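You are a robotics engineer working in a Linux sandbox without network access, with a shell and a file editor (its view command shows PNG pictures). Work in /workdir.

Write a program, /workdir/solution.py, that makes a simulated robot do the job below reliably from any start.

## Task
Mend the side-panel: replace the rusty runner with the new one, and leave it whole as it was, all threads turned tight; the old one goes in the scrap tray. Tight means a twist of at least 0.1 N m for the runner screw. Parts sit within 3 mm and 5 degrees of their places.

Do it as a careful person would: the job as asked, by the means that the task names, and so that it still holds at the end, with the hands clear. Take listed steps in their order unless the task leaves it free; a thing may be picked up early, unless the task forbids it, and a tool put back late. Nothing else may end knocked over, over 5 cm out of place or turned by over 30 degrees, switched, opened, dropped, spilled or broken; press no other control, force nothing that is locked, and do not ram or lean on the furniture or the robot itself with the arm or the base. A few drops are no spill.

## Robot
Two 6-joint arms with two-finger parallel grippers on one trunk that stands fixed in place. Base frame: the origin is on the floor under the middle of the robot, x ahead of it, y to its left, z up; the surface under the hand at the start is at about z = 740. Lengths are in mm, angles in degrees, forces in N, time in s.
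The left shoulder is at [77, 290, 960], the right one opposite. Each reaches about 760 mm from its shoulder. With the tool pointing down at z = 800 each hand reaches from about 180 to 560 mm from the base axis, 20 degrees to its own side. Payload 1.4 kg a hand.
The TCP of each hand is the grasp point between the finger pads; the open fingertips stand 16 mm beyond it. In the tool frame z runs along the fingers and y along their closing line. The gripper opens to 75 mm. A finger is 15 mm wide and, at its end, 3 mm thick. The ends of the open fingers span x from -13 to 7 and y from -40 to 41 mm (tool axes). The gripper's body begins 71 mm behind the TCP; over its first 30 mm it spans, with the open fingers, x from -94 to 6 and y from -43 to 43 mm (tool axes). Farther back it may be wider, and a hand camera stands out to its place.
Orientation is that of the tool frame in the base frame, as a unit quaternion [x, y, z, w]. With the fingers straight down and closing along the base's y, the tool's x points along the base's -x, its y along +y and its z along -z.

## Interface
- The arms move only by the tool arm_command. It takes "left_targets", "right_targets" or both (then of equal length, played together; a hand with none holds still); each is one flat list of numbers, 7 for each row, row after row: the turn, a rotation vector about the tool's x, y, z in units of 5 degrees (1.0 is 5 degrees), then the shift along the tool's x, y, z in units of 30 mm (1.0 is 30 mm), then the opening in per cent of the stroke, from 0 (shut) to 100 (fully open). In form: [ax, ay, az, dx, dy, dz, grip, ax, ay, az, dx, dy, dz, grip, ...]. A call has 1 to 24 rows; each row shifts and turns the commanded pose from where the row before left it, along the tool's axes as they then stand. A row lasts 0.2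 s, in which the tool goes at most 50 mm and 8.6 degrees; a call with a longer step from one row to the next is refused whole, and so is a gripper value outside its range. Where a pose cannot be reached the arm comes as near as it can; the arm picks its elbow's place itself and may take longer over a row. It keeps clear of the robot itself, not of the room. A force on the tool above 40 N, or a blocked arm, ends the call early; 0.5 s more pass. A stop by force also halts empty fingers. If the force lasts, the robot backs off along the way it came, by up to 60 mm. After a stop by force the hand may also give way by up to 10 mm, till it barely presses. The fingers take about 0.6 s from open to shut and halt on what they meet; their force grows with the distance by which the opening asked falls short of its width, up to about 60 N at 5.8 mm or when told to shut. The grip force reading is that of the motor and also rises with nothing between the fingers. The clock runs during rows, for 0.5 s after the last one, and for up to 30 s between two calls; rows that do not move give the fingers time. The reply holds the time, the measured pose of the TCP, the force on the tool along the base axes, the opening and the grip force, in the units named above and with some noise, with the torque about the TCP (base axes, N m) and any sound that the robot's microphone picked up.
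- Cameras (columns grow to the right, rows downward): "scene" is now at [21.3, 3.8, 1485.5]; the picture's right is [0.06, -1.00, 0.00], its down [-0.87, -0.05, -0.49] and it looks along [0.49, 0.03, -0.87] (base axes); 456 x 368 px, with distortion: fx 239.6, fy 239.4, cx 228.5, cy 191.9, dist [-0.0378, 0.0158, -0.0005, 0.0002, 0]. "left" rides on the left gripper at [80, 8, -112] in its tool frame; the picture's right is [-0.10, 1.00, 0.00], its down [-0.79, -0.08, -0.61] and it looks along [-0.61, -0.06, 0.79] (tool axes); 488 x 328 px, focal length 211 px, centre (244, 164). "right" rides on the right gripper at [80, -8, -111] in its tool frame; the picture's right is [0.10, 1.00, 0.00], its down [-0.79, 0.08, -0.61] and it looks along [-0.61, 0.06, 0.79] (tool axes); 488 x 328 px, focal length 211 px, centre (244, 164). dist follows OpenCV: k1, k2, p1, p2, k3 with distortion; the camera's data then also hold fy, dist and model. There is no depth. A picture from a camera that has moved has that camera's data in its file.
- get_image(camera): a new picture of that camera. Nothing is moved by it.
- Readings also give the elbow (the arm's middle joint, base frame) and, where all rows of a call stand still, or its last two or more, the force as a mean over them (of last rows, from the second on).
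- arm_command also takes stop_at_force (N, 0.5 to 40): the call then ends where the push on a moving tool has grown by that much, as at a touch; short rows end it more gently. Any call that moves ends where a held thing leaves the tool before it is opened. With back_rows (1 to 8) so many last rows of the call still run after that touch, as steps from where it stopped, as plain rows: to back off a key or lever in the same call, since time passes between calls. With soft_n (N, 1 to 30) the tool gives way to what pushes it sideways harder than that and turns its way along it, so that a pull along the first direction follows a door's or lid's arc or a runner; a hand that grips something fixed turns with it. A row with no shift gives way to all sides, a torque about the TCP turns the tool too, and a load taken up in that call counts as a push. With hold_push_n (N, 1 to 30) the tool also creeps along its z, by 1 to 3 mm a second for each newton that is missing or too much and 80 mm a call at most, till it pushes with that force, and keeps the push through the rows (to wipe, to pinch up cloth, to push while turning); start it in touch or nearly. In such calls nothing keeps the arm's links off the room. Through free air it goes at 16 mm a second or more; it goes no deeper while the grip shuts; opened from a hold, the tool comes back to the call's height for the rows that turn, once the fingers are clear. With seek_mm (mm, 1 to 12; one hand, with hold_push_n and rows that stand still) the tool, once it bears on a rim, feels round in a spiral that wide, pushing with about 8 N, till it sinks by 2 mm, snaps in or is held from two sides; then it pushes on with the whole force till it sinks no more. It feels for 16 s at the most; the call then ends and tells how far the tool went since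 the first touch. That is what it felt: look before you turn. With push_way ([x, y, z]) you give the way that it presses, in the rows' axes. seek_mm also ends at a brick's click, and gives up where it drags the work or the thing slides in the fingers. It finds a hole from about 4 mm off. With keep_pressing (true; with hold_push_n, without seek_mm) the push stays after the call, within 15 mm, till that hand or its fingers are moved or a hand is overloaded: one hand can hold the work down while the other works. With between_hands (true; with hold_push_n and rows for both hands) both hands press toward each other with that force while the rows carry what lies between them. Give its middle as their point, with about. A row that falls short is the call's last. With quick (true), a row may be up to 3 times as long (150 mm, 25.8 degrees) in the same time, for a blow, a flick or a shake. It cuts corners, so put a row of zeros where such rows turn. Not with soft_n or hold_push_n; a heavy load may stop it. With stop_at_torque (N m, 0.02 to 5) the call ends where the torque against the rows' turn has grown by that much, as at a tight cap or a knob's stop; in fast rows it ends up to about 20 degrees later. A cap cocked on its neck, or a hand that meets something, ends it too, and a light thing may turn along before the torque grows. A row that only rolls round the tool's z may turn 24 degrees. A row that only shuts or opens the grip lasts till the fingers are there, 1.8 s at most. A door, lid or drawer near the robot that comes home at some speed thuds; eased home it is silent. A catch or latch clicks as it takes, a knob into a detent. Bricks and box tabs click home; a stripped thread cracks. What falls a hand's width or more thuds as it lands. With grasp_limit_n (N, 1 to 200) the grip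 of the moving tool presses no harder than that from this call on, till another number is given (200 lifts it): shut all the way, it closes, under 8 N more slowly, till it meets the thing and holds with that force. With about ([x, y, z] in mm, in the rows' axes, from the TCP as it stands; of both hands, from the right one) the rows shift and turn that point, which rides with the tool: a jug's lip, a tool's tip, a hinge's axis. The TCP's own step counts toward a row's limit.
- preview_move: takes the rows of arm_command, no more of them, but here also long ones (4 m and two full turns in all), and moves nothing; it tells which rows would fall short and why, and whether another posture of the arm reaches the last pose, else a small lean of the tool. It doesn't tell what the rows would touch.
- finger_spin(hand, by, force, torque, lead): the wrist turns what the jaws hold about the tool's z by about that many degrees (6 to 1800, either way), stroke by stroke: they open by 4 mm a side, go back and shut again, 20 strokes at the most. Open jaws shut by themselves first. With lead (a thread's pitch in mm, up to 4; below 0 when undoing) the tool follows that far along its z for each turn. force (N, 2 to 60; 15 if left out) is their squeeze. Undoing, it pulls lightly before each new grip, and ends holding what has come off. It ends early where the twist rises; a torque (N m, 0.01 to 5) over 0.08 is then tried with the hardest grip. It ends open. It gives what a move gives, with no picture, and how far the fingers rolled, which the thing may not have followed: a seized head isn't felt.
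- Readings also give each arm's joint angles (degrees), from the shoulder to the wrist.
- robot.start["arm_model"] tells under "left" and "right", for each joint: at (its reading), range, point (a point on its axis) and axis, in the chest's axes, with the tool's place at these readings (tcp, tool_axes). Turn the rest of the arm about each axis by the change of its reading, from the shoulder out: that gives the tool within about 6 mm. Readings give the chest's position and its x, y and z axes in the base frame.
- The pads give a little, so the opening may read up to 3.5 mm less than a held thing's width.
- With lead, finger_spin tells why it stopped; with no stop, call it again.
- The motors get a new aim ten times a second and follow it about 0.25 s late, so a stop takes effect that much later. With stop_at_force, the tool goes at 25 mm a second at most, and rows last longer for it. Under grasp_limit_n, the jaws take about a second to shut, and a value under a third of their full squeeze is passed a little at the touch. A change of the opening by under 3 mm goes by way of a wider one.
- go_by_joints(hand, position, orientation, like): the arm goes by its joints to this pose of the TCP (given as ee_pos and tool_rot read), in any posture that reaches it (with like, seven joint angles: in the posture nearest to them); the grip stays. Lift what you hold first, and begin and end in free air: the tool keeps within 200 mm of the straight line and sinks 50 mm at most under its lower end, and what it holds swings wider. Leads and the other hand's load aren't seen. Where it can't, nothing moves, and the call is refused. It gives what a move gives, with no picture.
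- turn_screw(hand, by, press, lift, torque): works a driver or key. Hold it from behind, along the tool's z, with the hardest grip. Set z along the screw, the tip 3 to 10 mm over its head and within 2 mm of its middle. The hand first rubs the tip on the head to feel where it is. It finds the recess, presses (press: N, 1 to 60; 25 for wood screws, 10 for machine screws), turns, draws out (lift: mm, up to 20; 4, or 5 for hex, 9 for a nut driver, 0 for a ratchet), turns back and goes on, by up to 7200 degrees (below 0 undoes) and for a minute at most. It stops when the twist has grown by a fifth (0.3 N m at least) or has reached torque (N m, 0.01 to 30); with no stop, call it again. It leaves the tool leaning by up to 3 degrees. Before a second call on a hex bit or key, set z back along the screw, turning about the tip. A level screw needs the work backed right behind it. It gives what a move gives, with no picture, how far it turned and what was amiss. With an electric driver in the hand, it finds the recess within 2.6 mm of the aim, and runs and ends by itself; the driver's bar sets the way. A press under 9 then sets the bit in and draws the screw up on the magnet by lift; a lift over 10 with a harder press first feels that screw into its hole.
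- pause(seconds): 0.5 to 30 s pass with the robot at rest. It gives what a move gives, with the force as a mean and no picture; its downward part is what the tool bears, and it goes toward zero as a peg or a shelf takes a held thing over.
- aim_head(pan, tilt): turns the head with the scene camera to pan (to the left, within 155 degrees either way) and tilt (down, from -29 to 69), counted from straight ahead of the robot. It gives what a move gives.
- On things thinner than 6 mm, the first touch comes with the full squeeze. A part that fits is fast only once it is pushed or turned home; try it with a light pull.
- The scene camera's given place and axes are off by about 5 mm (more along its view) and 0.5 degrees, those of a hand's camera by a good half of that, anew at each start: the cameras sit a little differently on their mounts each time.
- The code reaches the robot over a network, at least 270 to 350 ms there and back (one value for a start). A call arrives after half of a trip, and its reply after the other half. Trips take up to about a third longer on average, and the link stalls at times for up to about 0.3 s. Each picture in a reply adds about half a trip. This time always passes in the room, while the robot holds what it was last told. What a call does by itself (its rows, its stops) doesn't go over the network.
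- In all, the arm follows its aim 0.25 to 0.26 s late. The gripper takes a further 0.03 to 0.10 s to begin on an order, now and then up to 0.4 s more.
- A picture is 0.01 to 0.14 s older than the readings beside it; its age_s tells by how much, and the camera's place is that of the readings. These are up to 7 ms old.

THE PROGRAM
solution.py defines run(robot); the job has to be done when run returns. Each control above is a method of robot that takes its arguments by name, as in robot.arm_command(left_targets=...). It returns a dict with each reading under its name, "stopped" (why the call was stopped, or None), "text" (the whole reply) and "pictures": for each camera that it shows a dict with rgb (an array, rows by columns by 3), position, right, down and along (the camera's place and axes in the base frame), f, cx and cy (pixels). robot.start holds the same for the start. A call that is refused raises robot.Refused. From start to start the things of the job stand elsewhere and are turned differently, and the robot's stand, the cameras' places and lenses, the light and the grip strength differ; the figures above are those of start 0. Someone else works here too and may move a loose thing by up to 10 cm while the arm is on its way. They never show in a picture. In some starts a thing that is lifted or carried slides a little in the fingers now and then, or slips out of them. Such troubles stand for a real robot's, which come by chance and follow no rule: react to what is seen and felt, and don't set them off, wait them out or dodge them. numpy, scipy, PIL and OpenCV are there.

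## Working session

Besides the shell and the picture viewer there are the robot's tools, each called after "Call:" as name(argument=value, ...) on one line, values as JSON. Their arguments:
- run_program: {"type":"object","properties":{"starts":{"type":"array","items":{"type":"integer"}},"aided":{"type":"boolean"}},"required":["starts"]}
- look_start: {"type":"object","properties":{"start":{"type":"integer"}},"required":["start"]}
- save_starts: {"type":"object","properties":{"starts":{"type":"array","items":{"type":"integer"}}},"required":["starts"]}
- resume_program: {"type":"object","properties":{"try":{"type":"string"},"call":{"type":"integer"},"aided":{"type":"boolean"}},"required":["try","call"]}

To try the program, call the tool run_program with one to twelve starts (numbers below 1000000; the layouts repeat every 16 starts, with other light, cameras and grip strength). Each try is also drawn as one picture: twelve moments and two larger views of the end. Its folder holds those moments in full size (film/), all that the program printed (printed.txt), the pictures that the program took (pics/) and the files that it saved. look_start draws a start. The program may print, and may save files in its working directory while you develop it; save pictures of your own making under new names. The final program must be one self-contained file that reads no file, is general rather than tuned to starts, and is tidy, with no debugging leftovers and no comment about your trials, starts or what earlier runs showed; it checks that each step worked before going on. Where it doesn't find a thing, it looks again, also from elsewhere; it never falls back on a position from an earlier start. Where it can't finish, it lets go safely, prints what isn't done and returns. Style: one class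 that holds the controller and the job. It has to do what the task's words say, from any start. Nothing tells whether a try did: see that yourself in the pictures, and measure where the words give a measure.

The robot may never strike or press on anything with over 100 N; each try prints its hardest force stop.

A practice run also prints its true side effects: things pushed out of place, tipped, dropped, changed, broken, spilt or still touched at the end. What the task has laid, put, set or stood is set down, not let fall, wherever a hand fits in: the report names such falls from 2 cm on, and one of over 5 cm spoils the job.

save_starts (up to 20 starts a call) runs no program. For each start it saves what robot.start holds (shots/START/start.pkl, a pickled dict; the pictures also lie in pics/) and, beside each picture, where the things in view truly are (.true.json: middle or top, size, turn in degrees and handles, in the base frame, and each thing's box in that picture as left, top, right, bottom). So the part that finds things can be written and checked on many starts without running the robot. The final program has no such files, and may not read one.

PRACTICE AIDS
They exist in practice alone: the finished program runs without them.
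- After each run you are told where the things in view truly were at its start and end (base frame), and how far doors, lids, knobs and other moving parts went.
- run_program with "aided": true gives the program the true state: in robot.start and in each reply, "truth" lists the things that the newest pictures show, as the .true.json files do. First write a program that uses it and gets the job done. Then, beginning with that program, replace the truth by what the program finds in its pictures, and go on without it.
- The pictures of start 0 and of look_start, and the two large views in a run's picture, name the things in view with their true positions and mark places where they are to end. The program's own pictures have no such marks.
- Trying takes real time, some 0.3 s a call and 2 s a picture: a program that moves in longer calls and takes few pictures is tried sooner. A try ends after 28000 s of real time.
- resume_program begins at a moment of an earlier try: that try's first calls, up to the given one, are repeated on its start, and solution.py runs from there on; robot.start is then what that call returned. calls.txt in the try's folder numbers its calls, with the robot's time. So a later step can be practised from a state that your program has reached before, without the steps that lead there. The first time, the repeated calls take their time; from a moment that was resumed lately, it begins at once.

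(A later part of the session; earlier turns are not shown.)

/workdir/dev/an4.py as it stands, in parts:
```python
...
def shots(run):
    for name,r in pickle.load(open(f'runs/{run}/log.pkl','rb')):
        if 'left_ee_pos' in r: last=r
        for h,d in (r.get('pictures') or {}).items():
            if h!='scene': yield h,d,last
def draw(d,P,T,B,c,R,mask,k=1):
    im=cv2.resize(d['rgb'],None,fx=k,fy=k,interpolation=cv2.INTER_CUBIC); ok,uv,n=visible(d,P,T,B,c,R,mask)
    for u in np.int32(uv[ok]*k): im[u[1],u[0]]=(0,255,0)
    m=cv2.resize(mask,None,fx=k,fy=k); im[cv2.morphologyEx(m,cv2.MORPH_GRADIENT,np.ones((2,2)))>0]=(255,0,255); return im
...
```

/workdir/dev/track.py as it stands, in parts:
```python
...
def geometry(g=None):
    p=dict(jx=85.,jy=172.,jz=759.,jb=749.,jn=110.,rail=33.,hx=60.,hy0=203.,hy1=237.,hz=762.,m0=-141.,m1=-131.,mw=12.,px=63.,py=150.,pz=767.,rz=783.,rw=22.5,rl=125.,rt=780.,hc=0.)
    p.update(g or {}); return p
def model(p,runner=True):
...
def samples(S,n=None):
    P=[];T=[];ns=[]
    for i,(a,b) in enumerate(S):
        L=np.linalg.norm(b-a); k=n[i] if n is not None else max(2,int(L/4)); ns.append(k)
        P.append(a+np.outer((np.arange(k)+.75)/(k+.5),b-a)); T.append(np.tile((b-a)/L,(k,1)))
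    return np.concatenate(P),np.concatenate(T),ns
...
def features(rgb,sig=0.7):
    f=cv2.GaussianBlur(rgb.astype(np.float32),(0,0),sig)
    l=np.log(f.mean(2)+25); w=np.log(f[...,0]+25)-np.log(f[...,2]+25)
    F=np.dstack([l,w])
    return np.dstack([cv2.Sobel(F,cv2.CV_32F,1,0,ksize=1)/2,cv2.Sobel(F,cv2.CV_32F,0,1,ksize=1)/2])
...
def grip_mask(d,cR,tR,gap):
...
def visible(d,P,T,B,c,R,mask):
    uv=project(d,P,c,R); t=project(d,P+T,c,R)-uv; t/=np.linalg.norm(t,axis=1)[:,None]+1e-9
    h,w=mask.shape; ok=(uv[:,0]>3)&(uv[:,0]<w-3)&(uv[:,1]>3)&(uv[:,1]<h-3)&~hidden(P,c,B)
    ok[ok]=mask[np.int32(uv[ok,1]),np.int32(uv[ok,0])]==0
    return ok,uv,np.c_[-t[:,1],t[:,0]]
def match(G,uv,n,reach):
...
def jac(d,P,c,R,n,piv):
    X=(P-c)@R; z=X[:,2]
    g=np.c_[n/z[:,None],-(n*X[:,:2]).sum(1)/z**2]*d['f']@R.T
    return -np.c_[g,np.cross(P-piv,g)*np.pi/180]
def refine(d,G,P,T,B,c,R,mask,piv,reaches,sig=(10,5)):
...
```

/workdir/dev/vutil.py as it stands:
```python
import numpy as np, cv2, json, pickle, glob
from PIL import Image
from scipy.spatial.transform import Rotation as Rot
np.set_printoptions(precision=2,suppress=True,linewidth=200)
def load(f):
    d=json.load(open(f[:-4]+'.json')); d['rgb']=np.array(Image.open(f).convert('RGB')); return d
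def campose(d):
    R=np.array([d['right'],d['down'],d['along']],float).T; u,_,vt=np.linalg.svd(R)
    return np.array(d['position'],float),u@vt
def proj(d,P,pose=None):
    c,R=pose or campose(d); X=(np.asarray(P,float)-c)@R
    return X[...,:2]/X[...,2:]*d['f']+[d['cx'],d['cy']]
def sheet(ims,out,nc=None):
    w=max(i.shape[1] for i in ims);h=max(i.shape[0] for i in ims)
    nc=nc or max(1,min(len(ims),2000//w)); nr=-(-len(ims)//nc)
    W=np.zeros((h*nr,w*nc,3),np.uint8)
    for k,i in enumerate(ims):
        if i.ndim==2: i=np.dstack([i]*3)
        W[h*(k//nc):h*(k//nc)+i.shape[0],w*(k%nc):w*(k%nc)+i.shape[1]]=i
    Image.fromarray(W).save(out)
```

View /workdir/view/a.png

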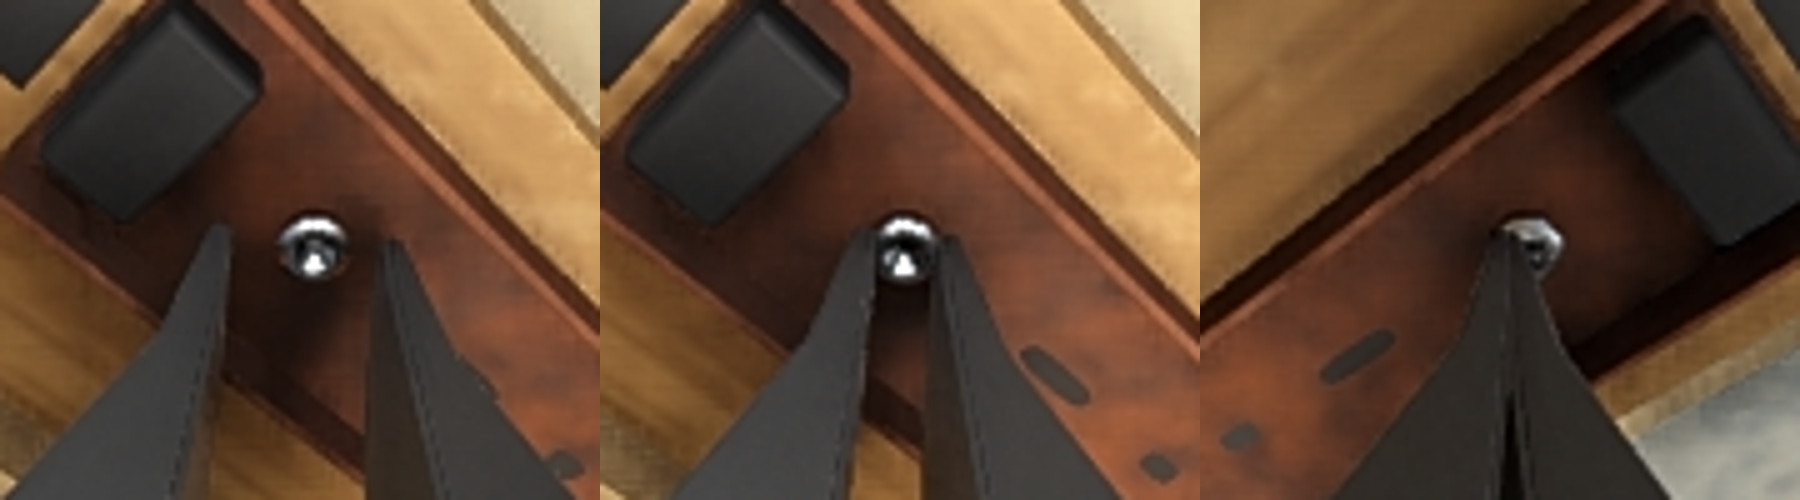

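```bash
cd /workdir; cat > dev/an6.py <<'E'
import sys; sys.path.insert(0,'dev')
from an4 import *
from scipy.optimize import least_squares
O=np.array([440,-20,0.]); g=geometry(); B,S=model(g); P,T,ns=samples(S)
prior={('004','right'):([-5,8,0],[1.6,-5.3,1]),('004','left'):([1,5,-5],[.7,3.8,-.3])}
V=[]
for run in ['004_start0','005_start0']:
  for h,d,r in shots(run):
    c,R=campose(d); c=c-O; tp=np.array(r[h+'_ee_pos'])-O; tR=Rot.from_quat(r[h+'_tool_rot']).as_matrix()
    mask=grip_mask(d,(c,R),(tp,tR),r[h+'_finger_gap']); G=features(d['rgb'])
    t0,w=prior['004',h]; Q0=Rot.from_rotvec(np.radians(w)).as_matrix(); best=None
    rng=np.random.default_rng(0)
    for k in range(12):
        t1=t0+rng.normal(0,3,3)*(k>0)
        o=refine(d,G,P,T,B,tp+t1+Q0@(c-tp),Q0@R,mask,tp,[8,8,6,5,4,3,2,2,1.5,1.5],(5,1.5))
        if best is None or o[2]>best[2]: best=o
    V.append(dict(h=h,d=d,r=r,G=G,mask=mask,c=best[0],R=best[1],c0=c,R0=R,tp=tp,tR=tR))
names=['jx','jy','jz','jb','jn','rail','hx','hy0','hy1','hz','m0','m1','mw','hc','px','rz','rt','rw']
for it in range(6):
    B,S=model(g); P,T,_=samples(S,ns); dP=[]
    for k in names: dP.append(samples(model({**g,k:g[k]+1})[1],ns)[0]-P)
    H=np.eye(len(names))*.05; bb=np.zeros(len(names))
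    for v in V:
        v['c'],v['R'],v['sc'],v['n'],_=refine(v['d'],v['G'],P,T,B,v['c'],v['R'],v['mask'],v['tp'],[3,2,1.5,1.5])
        ok,uv,n=visible(v['d'],P,T,B,v['c'],v['R'],v['mask']); off,q=match(v['G'],uv[ok],n[ok],3 if it<3 else 2)
        w=q**2/(1+(off/(1.5 if it<3 else .7))**2)**2; J=jac(v['d'],P[ok],v['c'],v['R'],n[ok],v['tp'])
        K=np.array([-(J[:,:3]*x[ok]).sum(1) for x in dP]).T
        A=np.linalg.inv(J.T@(J*w[:,None])+1e-3*np.eye(6)); M=K.T@(J*w[:,None])
        H+=K.T@(K*w[:,None])-M@A@M.T; bb+=K.T@(w*off)-M@A@(J.T@(w*off))
    dx=np.linalg.solve(H,bb)
    for k,x in zip(names,dx): g[k]+=x
    print({k:round(float(g[k]),1) for k in names},round(sum(v['sc'] for v in V)))
ims=[]
for v in V:
    Q=v['R']@v['R0'].T; t=v['c']+Q@(v['tp']-v['c0'])
    print(v['h'],v['tp']+O,np.array(v['r'][v['h']+'_joint angles']).round().astype(int),'dTCP',t-v['tp'],'rot',np.degrees(Rot.from_matrix(Q).as_rotvec()),round(v['sc']),v['n'])
pickle.dump([{k:x for k,x in v.items() if k!='G'} for v in V],open('view/fits.pkl','wb'))
sheet([draw(v['d'],P,T,B,v['c'],v['R'],v['mask'],2)[:400] for v in [V[i] for i in(2,6,13,18,19,21)]],'view/a.png')
E
python3 dev/an6.py
```

```text
{'jx': 84.9, 'jy': 172.0, 'jz': 759.3, 'jb': 748.4, 'jn': 109.6, 'rail': 32.7, 'hx': 61.2, 'hy0': 204.0, 'hy1': 239.2, 'hz': 760.5, 'm0': -139.3, 'm1': -129.4, 'mw': 11.8, 'hc': -0.3, 'px': 62.8, 'rz': 782.4, 'rt': 778.3, 'rw': 22.2} 7702
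{'jx': 84.7, 'jy': 172.0, 'jz': 759.5, 'jb': 748.3, 'jn': 109.7, 'rail': 32.6, 'hx': 61.8, 'hy0': 205.1, 'hy1': 241.3, 'hz': 759.1, 'm0': -138.8, 'm1': -129.2, 'mw': 11.7, 'hc': 0.1, 'px': 62.6, 'rz': 782.3, 'rt': 777.7, 'rw': 22.0} 8709
{'jx': 84.6, 'jy': 172.0, 'jz': 759.7, 'jb': 748.4, 'jn': 109.7, 'rail': 32.5, 'hx': 62.0, 'hy0': 205.7, 'hy1': 242.3, 'hz': 758.6, 'm0': -138.7, 'm1': -129.2, 'mw': 11.6, 'hc': 0.3, 'px': 62.5, 'rz': 782.5, 'rt': 777.5, 'rw': 21.8} 9218
{'jx': 84.6, 'jy': 172.1, 'jz': 759.7, 'jb': 748.5, 'jn': 109.7, 'rail': 32.5, 'hx': 62.0, 'hy0': 205.9, 'hy1': 242.5, 'hz': 758.5, 'm0': -138.7, 'm1': -129.1, 'mw': 11.4, 'hc': 0.4, 'px': 62.3, 'rz': 782.7, 'rt': 777.6, 'rw': 21.7} 9447
{'jx': 84.5, 'jy': 172.1, 'jz': 759.7, 'jb': 748.5, 'jn': 109.7, 'rail': 32.4, 'hx': 62.0, 'hy0': 206.0, 'hy1': 242.6, 'hz': 758.5, 'm0': -138.7, 'm1': -129.1, 'mw': 11.1, 'hc': 0.5, 'px': 62.2, 'rz': 782.9, 'rt': 777.7, 'rw': 21.6} 9510
{'jx': 84.4, 'jy': 172.1, 'jz': 759.8, 'jb': 748.6, 'jn': 109.7, 'rail': 32.4, 'hx': 61.9, 'hy0': 206.1, 'hy1': 242.7, 'hz': 758.4, 'm0': -138.7, 'm1': -129.1, 'mw': 10.8, 'hc': 0.5, 'px': 62.1, 'rz': 783.0, 'rt': 777.8, 'rw': 21.6} 9533
right [ 289.4 -161.2  990.9] [27  8  0 93 79 90 27] dTCP [-2.64  9.93  2.62] rot [ 1.95 -4.97  0.88] 523 677
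left [305.  135.7 971.5] [29 12  0 93 74 89 29] dTCP [ 2.43  7.71 -4.48] rot [ 0.34  4.2  -0.44] 427 571
right [437.1 -63.7 899.7] [31 57  0 38 85 90 11] dTCP [-0.66  7.63 -5.42] rot [ 3.95 -4.88 -0.06] 137 600
right [437.6 -22.3 871.6] [35 50  0 56 66 94 25] dTCP [-10.78   6.72  -1.32] rot [ 1.6  -3.96  0.89] 430 598
right [467.7 -62.2 861.8] [28 67  0 28 85 90 28] dTCP [-9.09 15.33 -1.43] rot [-0.04 -7.53 -0.49] 96 489
right [ 418.2 -104.5  828. ] [28 45  0 76 58 90  8] dTCP [-11.08   6.18 -13.31] rot [ 2.5  -5.36  1.18] 214 559
right [ 414.6 -106.8  825.4] [ 33  43   0  82  56  90 -46] dTCP [-1.73  8.71  1.91] rot [ 2.28 -4.12  0.88] 199 309
right [ 413.3 -104.3  824.8] [24 42  0 83 56 90 53] dTCP [-6.    8.21  2.97] rot [ 1.4  -5.28  1.19] 311 407
right [415.5 -11.6 834.3] [39 53  0 61 61 90  0] dTCP [-5.56  8.24  1.72] rot [ 2.55 -4.21  0.73] 284 385
right [429.6  36.9 844.1] [42 48  0 68 46 88 -7] dTCP [-6.16 -4.81  5.51] rot [ 2.54 -4.2   0.82] 197 371
right [ 416.2 -101.9  809. ] [28 47  0 78 55 90  8] dTCP [-5.16  8.45  1.75] rot [ 1.74 -5.08  1.1 ] 419 549
left [379.6 133.3 910.1] [ 19  12   0 108  46  58 -67] dTCP [ 2.91  4.78 -7.8 ] rot [ 0.21  4.19 -0.48] 379 590
left [379.7 133.2 910.3] [ 19  12   0 108  46  58 -67] dTCP [ 2.73  4.66 -7.9 ] rot [ 0.21  4.14 -0.49] 377 594
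right [379.4 -60.7 895.5] [33 39  0 71 70 90 33] dTCP [-5.57 10.27  0.66] rot [ 2.1  -4.77  0.84] 520 701
left [379.9 133.  910.5] [ 19  12   0 108  46  58 -67] dTCP [ 2.92  4.58 -7.7 ] rot [ 0.25  4.2  -0.45] 367 592
left [449.5  55.3 901. ] [31 57  0 38 82 90 11] dTCP [ 2.52 11.45 -8.56] rot [ 0.54  4.46 -0.39] 369 649
left [461.    1.1 878.1] [37 53  0 49 64 96 26] dTCP [  2.83  -0.18 -11.86] rot [ 0.94  4.67 -1.03] 240 459
left [470.5  99.7 863.6] [24 57  0 47 75 90 24] dTCP [-0.01  7.94 -8.06] rot [ 0.33  3.64 -0.36] 311 492
left [416.   87.4 826.4] [30 48  0 71 61 90 11] dTCP [ 1.46  9.99 -5.29] rot [ 0.72  4.27 -0.15] 390 551
left [414.5  87.7 824.5] [ 35  45   0  77  58  90 -44] dTCP [ 2.26  9.82 -7.68] rot [ 0.69  4.22 -0.21] 146 251
left [450.  148.5 841.4] [19 47  0 70 62 90 19] dTCP [ 1.66  5.38 -6.02] rot [-0.5   4.87 -0.83] 283 438
left [438.3 199.5 824.9] [11 41  0 84 56 90 40] dTCP [-0.74  2.45 -5.96] rot [-1.05  4.15 -0.61] 157 214
left [439.3 202.3 825.5] [ 19  41   0  84  55  90 -40] dTCP [ 0.6   5.9  -6.78] rot [-0.2   4.32 -0.37] 121 152
left [417.  -10.  833.2] [41 57  0 53 64 90  1] dTCP [ 3.86  3.31 -6.99] rot [ 1.51  4.53 -0.53] 240 377
right [ 418.  -105.1  811.1] [28 46  0 78 55 90  8] dTCP [-4.28  6.88  1.8 ] rot [ 1.65 -5.2   0.89] 435 580
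right [ 289.4 -161.2  990.9] [27  8  0 93 79 90 27] dTCP [-2.64  9.93  2.62] rot [ 1.95 -4.97  0.88] 523 677
left [305.  135.7 971.5] [29 12  0 93 74 89 29] dTCP [ 2.43  7.71 -4.48] rot [ 0.34  4.2  -0.44] 427 571
right [ 421.4 -114.1  819.9] [ 28  53   0  66  67  89 -10] dTCP [-3.76  7.36 -1.47] rot [ 1.96 -4.72  1.06] 346 474
right [ 417.8 -116.3  796. ] [ 28  54   0  69  63  89 -11] dTCP [-4.18  7.72 -1.17] rot [ 1.96 -4.89  1.14] 329 439
right [ 420.5 -112.7  794.7] [ 28  54   0  69  62  89 -11] dTCP [-2.97  5.95 -0.97] rot [ 1.9  -4.95  0.82] 338 452
```

View /workdir/view/a.png

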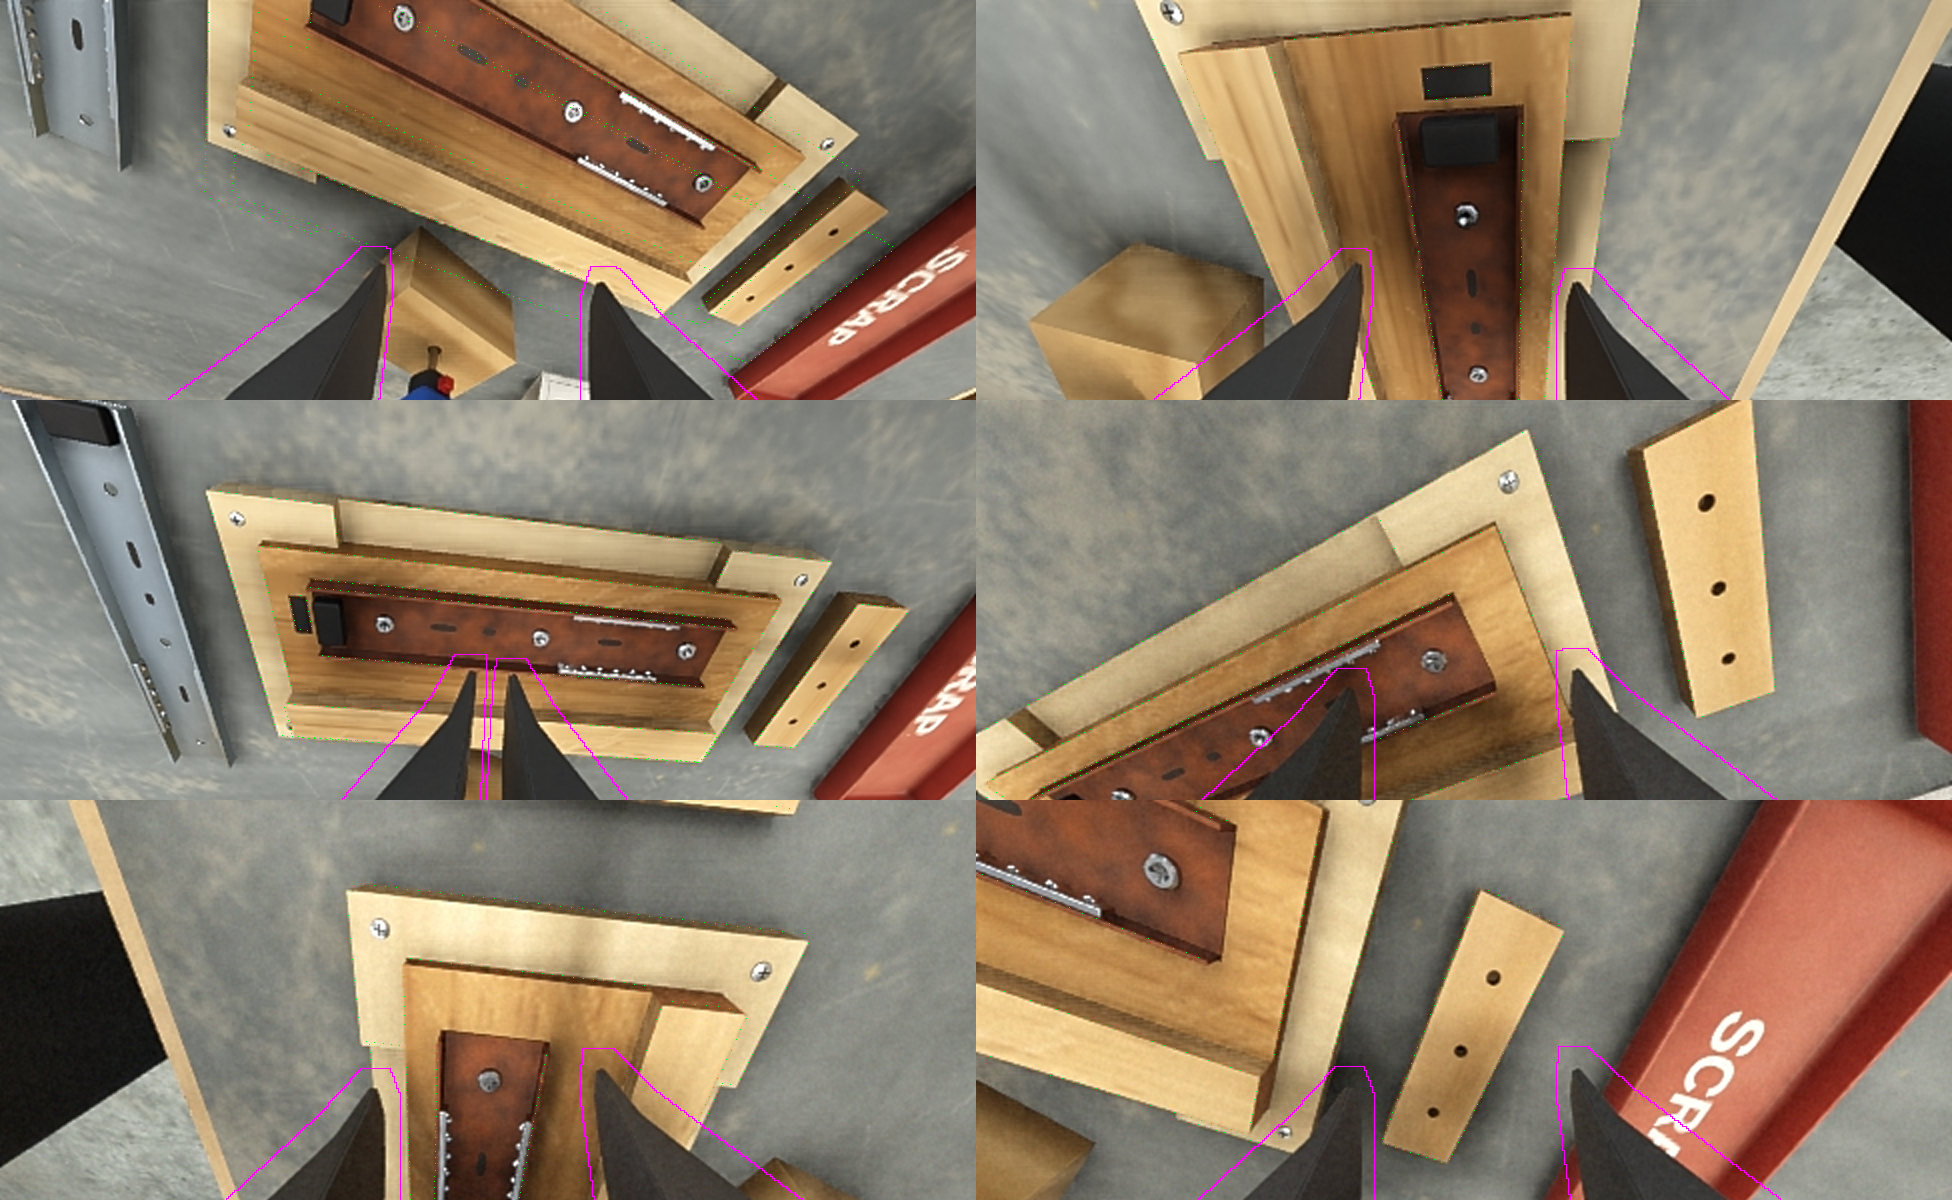

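```bash
cd /workdir; ls; ls runs dev tools; cat dev/kin.py dev/base.py dev/base2.py
```

```text
dev
pics
runs
shots
solution.py
start0
tools
view
dev:
an1.py
an2.py
an3.py
an4.py
an5.py
an6.py
base.py
base2.py
e1.py
e2.py
e3.py
e4.py
e5.py
e6.py
kin.py
reach.py
track.py
vutil.py

runs:
002_start1
003_start1
004_start0
005_start0
006_start0
006_start2
007_start0
008_start0

tools:
lay.py
zoom.py
import numpy as np
from scipy.spatial.transform import Rotation as Rot

def rv(v): return Rot.from_rotvec(v).as_matrix()
def Rz(d): return rv([0,0,np.radians(d)])
def Ry(d): return rv([0,np.radians(d),0])
def Rx(d): return rv([np.radians(d),0,0])
DOWN=np.diag([-1.,1.,-1.])
def tool(az,tilt=0.,roll=0.):
    "fingers lean by tilt from straight down toward azimuth az"
    return Rz(az)@Ry(-tilt)@DOWN@Rz(roll)

class Arm:
    def __init__(s,m,chest):
        k=[0,1,3,4,5,6]; s.k=k
        s.at=np.radians(np.array(m['at']))[k]; s.rng=np.radians(np.array(m['range']))[k]
        s.pt=np.array(m['point'])[k]+chest; a=np.array(m['axis'])[k]; s.ax=a/np.linalg.norm(a,axis=1)[:,None]
        s.p0=np.array(m['tcp'])+chest; u,_,vt=np.linalg.svd(np.array(m['tool_axes']).T); s.R0=u@vt
    def fk(s,q,full=False):
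        R=np.eye(3); t=np.zeros(3); P=[];A=[]
        for i in range(6):
            P.append(R@s.pt[i]+t);A.append(R@s.ax[i])
            a=s.ax[i];K=np.array([[0,-a[2],a[1]],[a[2],0,-a[0]],[-a[1],a[0],0]]);d=q[i]-s.at[i]
            Ri=np.eye(3)+np.sin(d)*K+(1-np.cos(d))*K@K
            t=t+R@(s.pt[i]-Ri@s.pt[i]); R=R@Ri
        p=R@s.p0+t; R=R@s.R0
        return (p,R,np.array(P),np.array(A)) if full else (p,R)
    def ik(s,p,R,q=None,n=60):
        q=s.at.copy() if q is None else q.copy()
        for _ in range(n):
            pp,RR,P,A=s.fk(q,True)
            e=np.r_[p-pp,200*Rot.from_matrix(R@RR.T).as_rotvec()]
            if np.linalg.norm(e)<0.05: break
            J=np.r_[np.cross(A,pp-P).T,200*A.T]
            dq=np.linalg.solve(J.T@J+100*np.eye(6),J.T@e)
            dq*=min(1,0.4/np.abs(dq).max())
            q=np.clip(q+dq,s.rng[:,0],s.rng[:,1])
        return q,np.linalg.norm(e)
import pickle, time, cv2
np.set_printoptions(precision=1,suppress=True,linewidth=200)
class B:
    def __init__(s,robot):
        s.r=robot; s.last=robot.start; s.log=[]; s.n=0
        st=robot.start
        s.cmd={h:s.pose(h) for h in ('left','right')}
        s.grip={h:(100. if st[h+'_finger_gap']>70 else 0.) for h in ('left','right')}
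        s.truth={}; s.note('start',st)
    def note(s,name,rep):
        s.last={**s.last,**rep} ; s.log.append((name,rep))
        for t in rep.get('truth',[]) or []:
            if 'centre' in t: s.truth[t['name']]=t
        return rep
    def pose(s,h):
        return np.array(s.last[h+'_ee_pos'],float),Rot.from_quat(s.last[h+'_tool_rot']).as_matrix()
    def call(s,name,**k):
        s.n+=1
        return s.note(name,getattr(s.r,name)(**k))
    def show(s,h,tag=''):
        p,R=s.pose(h);c,C=s.cmd[h];l=s.last
        print(f"#{s.n} t={l['time_s']:.1f} {tag} {h} p",p,'err',p-c,np.degrees(Rot.from_matrix(R@C.T).as_rotvec()),'F',l[h+'_ft_force'],'T',l[h+'_wrist_torque'],'gap',l[h+'_finger_gap'],l[h+'_grasp_force'],l.get('stopped'))
    def rows(s,h,p,R,step=40,astep=7,grip=None,hold=0,frm=None):
        c,C=frm or s.cmd[h]; w=Rot.from_matrix(C.T@R).as_rotvec()
        n=max(1,int(np.ceil(max(np.linalg.norm(p-c)/step,np.degrees(np.linalg.norm(w))/astep))))
        if grip is not None: s.grip[h]=grip
        out=[]
        for i in range(n):
            Ci=C@rv(w*i/n)
            out.append([*(np.degrees(w/n)/5),*(Ci.T@(p-c)/n/30),s.grip[h]])
        out+=[[0,0,0,0,0,0,s.grip[h]]]*hold
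        return out
    def move(s,h,p,R=None,step=40,astep=7,grip=None,hold=0,tag='',**k):
        p=np.array(p,float); R=s.cmd[h][1] if R is None else R
        rows=s.rows(h,p,R,step,astep,grip,hold)
        for i in range(0,len(rows),24):
            rep=s.call('arm_command',**{h+'_targets':[float(x) for r in rows[i:i+24] for x in r]},**k)
            if rep['stopped']: break
        s.cmd[h]=(p,R); s.show(h,tag)
        if rep['stopped']: s.cmd[h]=s.pose(h)
        return rep
    def pic(s,c):
        return s.call('get_image',camera=c)['pictures'][c]
    def save(s):
        pickle.dump(s.log,open('log.pkl','wb'))
def run(robot):
    b=B(robot)
    try: job(b)
    finally: b.save()
BAND=np.radians([.33,.7,.72,.7,.5,.5])
class B2(B):
    def __init__(s,robot,model=None):
        B.__init__(s,robot); m=model or robot.start['arm_model']
        s.arm={h:Arm(m[h],np.array([0,0,960.])) for h in('left','right')}
        s.bias={h:np.zeros(6) for h in s.arm}
    def q(s,h):
        a=s.arm[h]; return a.ik(*s.pose(h),np.radians(s.last[h+'_joint angles'])[a.k])[0]
    def settle(s,h,p,R,tol=.5,n=6,k=.85,pt=np.zeros(3),**kw):
        a=s.arm[h]; p=np.array(p,float)
        for i in range(n):
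            q=s.q(h); qt,e=a.ik(p,R,q); d=qt-q
            pp,RR=s.pose(h); err=pp+RR@pt-p-R@pt
            print('   settle',i,err.round(2),np.degrees(d).round(2).tolist())
            if np.linalg.norm(err)<tol: break
            pc,Rc=a.fk(qt+s.bias[h]+k*BAND*np.clip(d/np.radians(.08),-1,1))
            s.quiet=True; s.move(h,pc,Rc,step=10,astep=4,**kw); s.quiet=False
    quiet=False
    def show(s,h,tag=''):
        if not s.quiet: B.show(s,h,tag)
def tr(b,*names):
    for t in b.last['truth']:
        if any(n in t['name'] for n in names): print('    ',{k:v for k,v in t.items() if k not in('box','size','shut_open','moves')})
def run(robot):
    b=B2(robot)
    try: job(b)
    finally: b.save()
```

```bash
cd /workdir; cat dev/track.py dev/vutil.py; cat solution.py | tail -80
```

```text
import numpy as np, cv2
from scipy.spatial.transform import Rotation as Rot
from scipy.ndimage import map_coordinates

def geometry(g=None):
    p=dict(jx=85.,jy=172.,jz=759.,jb=749.,jn=110.,rail=33.,hx=60.,hy0=203.,hy1=237.,hz=762.,m0=-141.,m1=-131.,mw=12.,px=63.,py=150.,pz=767.,rz=783.,rw=22.5,rl=125.,rt=780.,hc=0.)
    p.update(g or {}); return p
def model(p,runner=True):
    B=[];S=[]
    def box(x0,x1,y0,y1,z0,z1): B.append([[min(x0,x1),min(y0,y1),z0],[max(x0,x1),max(y0,y1),z1]])
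    def line(*pts):
        for a,b in zip(pts,pts[1:]): S.append((a,b))
    def rect(x0,x1,y0,y1,z): line((x0,y0,z),(x1,y0,z),(x1,y1,z),(x0,y1,z),(x0,y0,z))
    px,py,pz=p['px'],p['py'],p['pz']
    box(-px,px,-py,py,749,pz); box(p['rail'],px,-py,py,pz,p['rz'])
    line((p['rail'],-py,pz),(-px,-py,pz),(-px,py,pz),(p['rail'],py,pz)); rect(p['rail'],px,-py,py,p['rz'])
    jx,jy,jz,jn=p['jx'],p['jy'],p['jz'],p['jn']
    box(-jx,jx,-jy,jy,740,p['jb'])
    for s in(1,-1):
        box(-jx,jx,s*151,s*jy,749,jz)
        for t in(1,-1): box(t*64,t*jx,s*jn,s*jy,749,jz)
        line((-64,s*jn,jz),(-jx,s*jn,jz),(-jx,s*jy,jz),(jx,s*jy,jz),(jx,s*jn,jz),(64,s*jn,jz))
        line((s*jx,-jn,p['jb']),(s*jx,jn,p['jb']))
    box(p['hc']-p['hx'],p['hc']+p['hx'],p['hy0'],p['hy1'],740,p['hz']); rect(p['hc']-p['hx'],p['hc']+p['hx'],p['hy0'],p['hy1'],p['hz'])
    rect(-25-p['mw'],-25+p['mw'],p['m0'],p['m1'],pz)
    if runner:
        for s in(1,-1):
            box(-25+s*21,-25+s*p['rw'],-125,125,pz,p['rt'])
            line((-25+s*p['rw'],-125,p['rt']),(-25+s*p['rw'],125,p['rt']))
            line((-25+s*p['rw'],-125,pz),(-25+s*p['rw'],125,pz))
        box(-41,-9,-123,-108,pz,779)
    return np.array(B,float),np.array(S,float)
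def samples(S,n=None):
    P=[];T=[];ns=[]
    for i,(a,b) in enumerate(S):
        L=np.linalg.norm(b-a); k=n[i] if n is not None else max(2,int(L/4)); ns.append(k)
        P.append(a+np.outer((np.arange(k)+.75)/(k+.5),b-a)); T.append(np.tile((b-a)/L,(k,1)))
    return np.concatenate(P),np.concatenate(T),ns
def hidden(P,c,B):
    d=c-P; d[np.abs(d)<1e-9]=1e-9
    lo=(B[:,None,0]+.3-P)/d; hi=(B[:,None,1]-.3-P)/d
    t0=np.minimum(lo,hi).max(2); t1=np.maximum(lo,hi).min(2)
    return ((t1>np.maximum(t0,0))&(t0<1)).any(0)
def features(rgb,sig=0.7):
    f=cv2.GaussianBlur(rgb.astype(np.float32),(0,0),sig)
    l=np.log(f.mean(2)+25); w=np.log(f[...,0]+25)-np.log(f[...,2]+25)
    F=np.dstack([l,w])
    return np.dstack([cv2.Sobel(F,cv2.CV_32F,1,0,ksize=1)/2,cv2.Sobel(F,cv2.CV_32F,0,1,ksize=1)/2])
def look(G,uv):
    uv=(uv-.5).astype(np.float32)
    return cv2.remap(G,uv[...,0],uv[...,1],cv2.INTER_LINEAR)
def project(d,P,c,R):
    X=(P-c)@R; return X[...,:2]/np.maximum(X[...,2:],1)*d['f']+[d['cx'],d['cy']]
def grip_mask(d,cR,tR,gap):
    m=np.zeros(d['rgb'].shape[:2],np.uint8); p,R=tR
    for s in(1,-1):
        h=gap/2
        for pts in ([(7,h,17),(-5,h,17),(7,h+3,17),(-5,h+3,17),(9,h,-12),(9,h+9,-12),(-28,h,-12),(-28,h+9,-12)],
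                    [(9,h,-12),(9,h+9,-12),(-28,h,-12),(-28,h+9,-12),(11,h,-58),(11,h+25,-58),(-80,h,-58),(-80,h+25,-58)]):
            uv=project(d,p+(np.array(pts)*[1,s,1])@R.T,*cR); cv2.fillConvexPoly(m,cv2.convexHull(np.int32(uv)),1)
    uv=project(d,p+np.array([(x,y,z) for x in(-75,8) for y in(-52,52) for z in(-60,-100)])@R.T,*cR); cv2.fillConvexPoly(m,cv2.convexHull(np.int32(uv)),1)
    return cv2.dilate(m,np.ones((11,11),np.uint8))
def visible(d,P,T,B,c,R,mask):
    uv=project(d,P,c,R); t=project(d,P+T,c,R)-uv; t/=np.linalg.norm(t,axis=1)[:,None]+1e-9
    h,w=mask.shape; ok=(uv[:,0]>3)&(uv[:,0]<w-3)&(uv[:,1]>3)&(uv[:,1]<h-3)&~hidden(P,c,B)
    ok[ok]=mask[np.int32(uv[ok,1]),np.int32(uv[ok,0])]==0
    return ok,uv,np.c_[-t[:,1],t[:,0]]
def match(G,uv,n,reach):
    s=np.arange(-reach-1,reach+1.01,.5); g=look(G,uv[:,None]+s[None,:,None]*n[:,None])
    a=np.linalg.norm(g[...,:2]*n[:,None,:1]+g[...,2:]*n[:,None,1:],axis=2)
    b=np.linalg.norm(g[...,:2]*n[:,None,1:]-g[...,2:]*n[:,None,:1],axis=2)
    peak=np.zeros_like(a,bool); peak[:,2:-2]=(a[:,2:-2]>=a[:,1:-3])&(a[:,2:-2]>a[:,3:-1])
    q=np.clip(a-1.5*b,0,None); q=q/(q+.04)
    sc=q*peak*np.exp(-.5*(s/(.7*reach))**2); k=sc.argmax(1).clip(2,len(s)-3); i=np.arange(len(k))
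    w=np.clip(a[i[:,None],k[:,None]+np.arange(-2,3)]-.6*a[i,k][:,None],0,None)+1e-9
    off=s[k]+(w*np.arange(-2,3)*.5).sum(1)/w.sum(1)
    return off,q[i,k]*peak[i,k]
def jac(d,P,c,R,n,piv):
    X=(P-c)@R; z=X[:,2]
    g=np.c_[n/z[:,None],-(n*X[:,:2]).sum(1)/z**2]*d['f']@R.T
    return -np.c_[g,np.cross(P-piv,g)*np.pi/180]
def refine(d,G,P,T,B,c,R,mask,piv,reaches,sig=(10,5)):
    x=np.zeros(6); c0,R0=c,R; L=np.diag(1/np.repeat(sig,3)**2.)
    for reach in reaches:
        ok,uv,n=visible(d,P,T,B,c,R,mask)
        if ok.sum()<20: return c,R,0,0,np.eye(6)
        off,q=match(G,uv[ok],n[ok],reach); J=jac(d,P[ok],c,R,n[ok],piv+x[:3]); dx=np.zeros(6)
        for it in range(4):
            r=off-J@dx; w=q**2/(1+(r/(.25*reach+.1))**2)**2*(3/(1+reach))
            H=J.T@(J*w[:,None])+L; dx=np.linalg.solve(H,J.T@(w*off)-L@x)
        x+=dx; Q=Rot.from_rotvec(np.radians(x[3:])).as_matrix(); c=piv+x[:3]+Q@(c0-piv); R=Q@R0
    r=off-J@dx
    return c,R,float((q*np.exp(-.5*(r/.6)**2)).sum()),ok.sum(),H
def locate(d,G,P,T,B,c,R,mask,piv,span=45,keep=5):
    ok=~hidden(P,c,B); uv=project(d,P,c,R); t=project(d,P+T,c,R)-uv; t/=np.linalg.norm(t,axis=1)[:,None]+1e-9
    ang=np.int32(np.round(np.arctan2(t[:,0],-t[:,1])/np.pi*8))%8; E=[]
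    for k in range(8):
        n=np.cos(k*np.pi/8),np.sin(k*np.pi/8)
        a=np.linalg.norm(G[...,:2]*n[0]+G[...,2:]*n[1],axis=2)-1.5*np.linalg.norm(G[...,:2]*n[1]-G[...,2:]*n[0],axis=2)
        a=np.clip(a,0,None); a=a/(a+.06)*(mask==0)
        E.append(cv2.GaussianBlur(a.astype(np.float32),(0,0),2)-cv2.GaussianBlur(a.astype(np.float32),(0,0),10))
    E=np.pad(np.array(E),((0,0),(1,1),(1,1))); g=np.arange(-span,span+1,2.5)/d['f']; sc=np.zeros((len(g),len(g))); Pk=P[ok][::2]; ak=ang[ok][::2]
    for i,a in enumerate(g):
        Q=Rot.from_rotvec(np.c_[np.full(len(g),a),g,0*g]).as_matrix(); X=((Pk-c)@R)@Q
        u=X[...,:2]/np.maximum(X[...,2:],1)*d['f']+[d['cx']+1,d['cy']+1]
        sc[i]=E[ak,np.int32(u[...,1]).clip(0,E.shape[1]-1),np.int32(u[...,0]).clip(0,E.shape[2]-1)].sum(1)
    pk=np.argwhere(sc==cv2.dilate(sc,np.ones((3,3)))); pk=pk[np.argsort(-sc[tuple(pk.T)])][:keep]; out=[]
    for i,j in pk:
        out.append(refine(d,G,P,T,B,c,R@Rot.from_rotvec([g[i],g[j],0]).as_matrix(),mask,piv,[8,8,6,5,4,3,2,2,1.5,1.5]))
    out.sort(key=lambda o:-o[2]); return out
import numpy as np, cv2, json, pickle, glob
from PIL import Image
from scipy.spatial.transform import Rotation as Rot
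np.set_printoptions(precision=2,suppress=True,linewidth=200)
def load(f):
    d=json.load(open(f[:-4]+'.json')); d['rgb']=np.array(Image.open(f).convert('RGB')); return d
def campose(d):
    R=np.array([d['right'],d['down'],d['along']],float).T; u,_,vt=np.linalg.svd(R)
    return np.array(d['position'],float),u@vt
def proj(d,P,pose=None):
    c,R=pose or campose(d); X=(np.asarray(P,float)-c)@R
    return X[...,:2]/X[...,2:]*d['f']+[d['cx'],d['cy']]
def sheet(ims,out,nc=None):
    w=max(i.shape[1] for i in ims);h=max(i.shape[0] for i in ims)
    nc=nc or max(1,min(len(ims),2000//w)); nr=-(-len(ims)//nc)
    W=np.zeros((h*nr,w*nc,3),np.uint8)
    for k,i in enumerate(ims):
        if i.ndim==2: i=np.dstack([i]*3)
        W[h*(k//nc):h*(k//nc)+i.shape[0],w*(k%nc):w*(k%nc)+i.shape[1]]=i
    Image.fromarray(W).save(out)
        st=robot.start
        s.cmd={h:s.pose(h) for h in ('left','right')}
        s.grip={h:(100. if st[h+'_finger_gap']>70 else 0.) for h in ('left','right')}
        s.truth={}; s.note('start',st)
    def note(s,name,rep):
        s.last={**s.last,**rep} ; s.log.append((name,rep))
        for t in rep.get('truth',[]) or []:
            if 'centre' in t: s.truth[t['name']]=t
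        return rep
    def pose(s,h):
        return np.array(s.last[h+'_ee_pos'],float),Rot.from_quat(s.last[h+'_tool_rot']).as_matrix()
    def call(s,name,**k):
        s.n+=1
        return s.note(name,getattr(s.r,name)(**k))
    def show(s,h,tag=''):
        p,R=s.pose(h);c,C=s.cmd[h];l=s.last
        print(f"#{s.n} t={l['time_s']:.1f} {tag} {h} p",p,'err',p-c,np.degrees(Rot.from_matrix(R@C.T).as_rotvec()),'F',l[h+'_ft_force'],'T',l[h+'_wrist_torque'],'gap',l[h+'_finger_gap'],l[h+'_grasp_force'],l.get('stopped'))
    def rows(s,h,p,R,step=40,astep=7,grip=None,hold=0,frm=None):
        c,C=frm or s.cmd[h]; w=Rot.from_matrix(C.T@R).as_rotvec()
        n=max(1,int(np.ceil(max(np.linalg.norm(p-c)/step,np.degrees(np.linalg.norm(w))/astep))))
        if grip is not None: s.grip[h]=grip
        out=[]
        for i in range(n):
            Ci=C@rv(w*i/n)
            out.append([*(np.degrees(w/n)/5),*(Ci.T@(p-c)/n/30),s.grip[h]])
        out+=[[0,0,0,0,0,0,s.grip[h]]]*hold
        return out
    def move(s,h,p,R=None,step=40,astep=7,grip=None,hold=0,tag='',**k):
        p=np.array(p,float); R=s.cmd[h][1] if R is None else R
        rows=s.rows(h,p,R,step,astep,grip,hold)
        for i in range(0,len(rows),24):
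            rep=s.call('arm_command',**{h+'_targets':[float(x) for r in rows[i:i+24] for x in r]},**k)
            if rep['stopped']: break
        s.cmd[h]=(p,R); s.show(h,tag)
        if rep['stopped']: s.cmd[h]=s.pose(h)
        return rep
    def pic(s,c):
        return s.call('get_image',camera=c)['pictures'][c]
    def save(s):
        pickle.dump(s.log,open('log.pkl','wb'))
def run(robot):
    b=B(robot)
    try: job(b)
    finally: b.save()
BAND=np.radians([.33,.7,.72,.7,.5,.5])
class B2(B):
    def __init__(s,robot,model=None):
        B.__init__(s,robot); m=model or robot.start['arm_model']
        s.arm={h:Arm(m[h],np.array([0,0,960.])) for h in('left','right')}
        s.bias={h:np.zeros(6) for h in s.arm}
    def q(s,h):
        a=s.arm[h]; return a.ik(*s.pose(h),np.radians(s.last[h+'_joint angles'])[a.k])[0]
    def settle(s,h,p,R,tol=.5,n=6,k=.85,pt=np.zeros(3),**kw):
        a=s.arm[h]; p=np.array(p,float)
        for i in range(n):
            q=s.q(h); qt,e=a.ik(p,R,q); d=qt-q
            pp,RR=s.pose(h); err=pp+RR@pt-p-R@pt
            print('   settle',i,err.round(2),np.degrees(d).round(2).tolist())
            if np.linalg.norm(err)<tol: break
            pc,Rc=a.fk(qt+s.bias[h]+k*BAND*np.clip(d/np.radians(.08),-1,1))
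            s.quiet=True; s.move(h,pc,Rc,step=10,astep=4,**kw); s.quiet=False
    quiet=False
    def show(s,h,tag=''):
        if not s.quiet: B.show(s,h,tag)
def tr(b,*names):
    for t in b.last['truth']:
        if any(n in t['name'] for n in names): print('    ',{k:v for k,v in t.items() if k not in('box','size','shut_open','moves')})
def run(robot):
    b=B2(robot)
    try: job(b)
    finally: b.save()
def short(r): print({k:v for k,v in r.items() if not k.startswith(('left','chest','head','text','truth','pictures','right'))})
def run(robot):
    b=B(robot); h='right'; b.grip[h]=28
    try:
        for i in range(4): b.call('arm_command',right_targets=[0,0,0,0,0,.1,28]*2); b.show(h)
        b.pic(h)
        b.call('arm_command',right_targets=[0,0,0,0,0,0,0]*4); b.show(h); b.pic(h)
        r=b.call('finger_spin',hand=h,by=-360,force=60,torque=1,lead=-1.5); short(r); b.show(h); b.pic(h); tr(b,'runner screw')
    finally: b.save()
```

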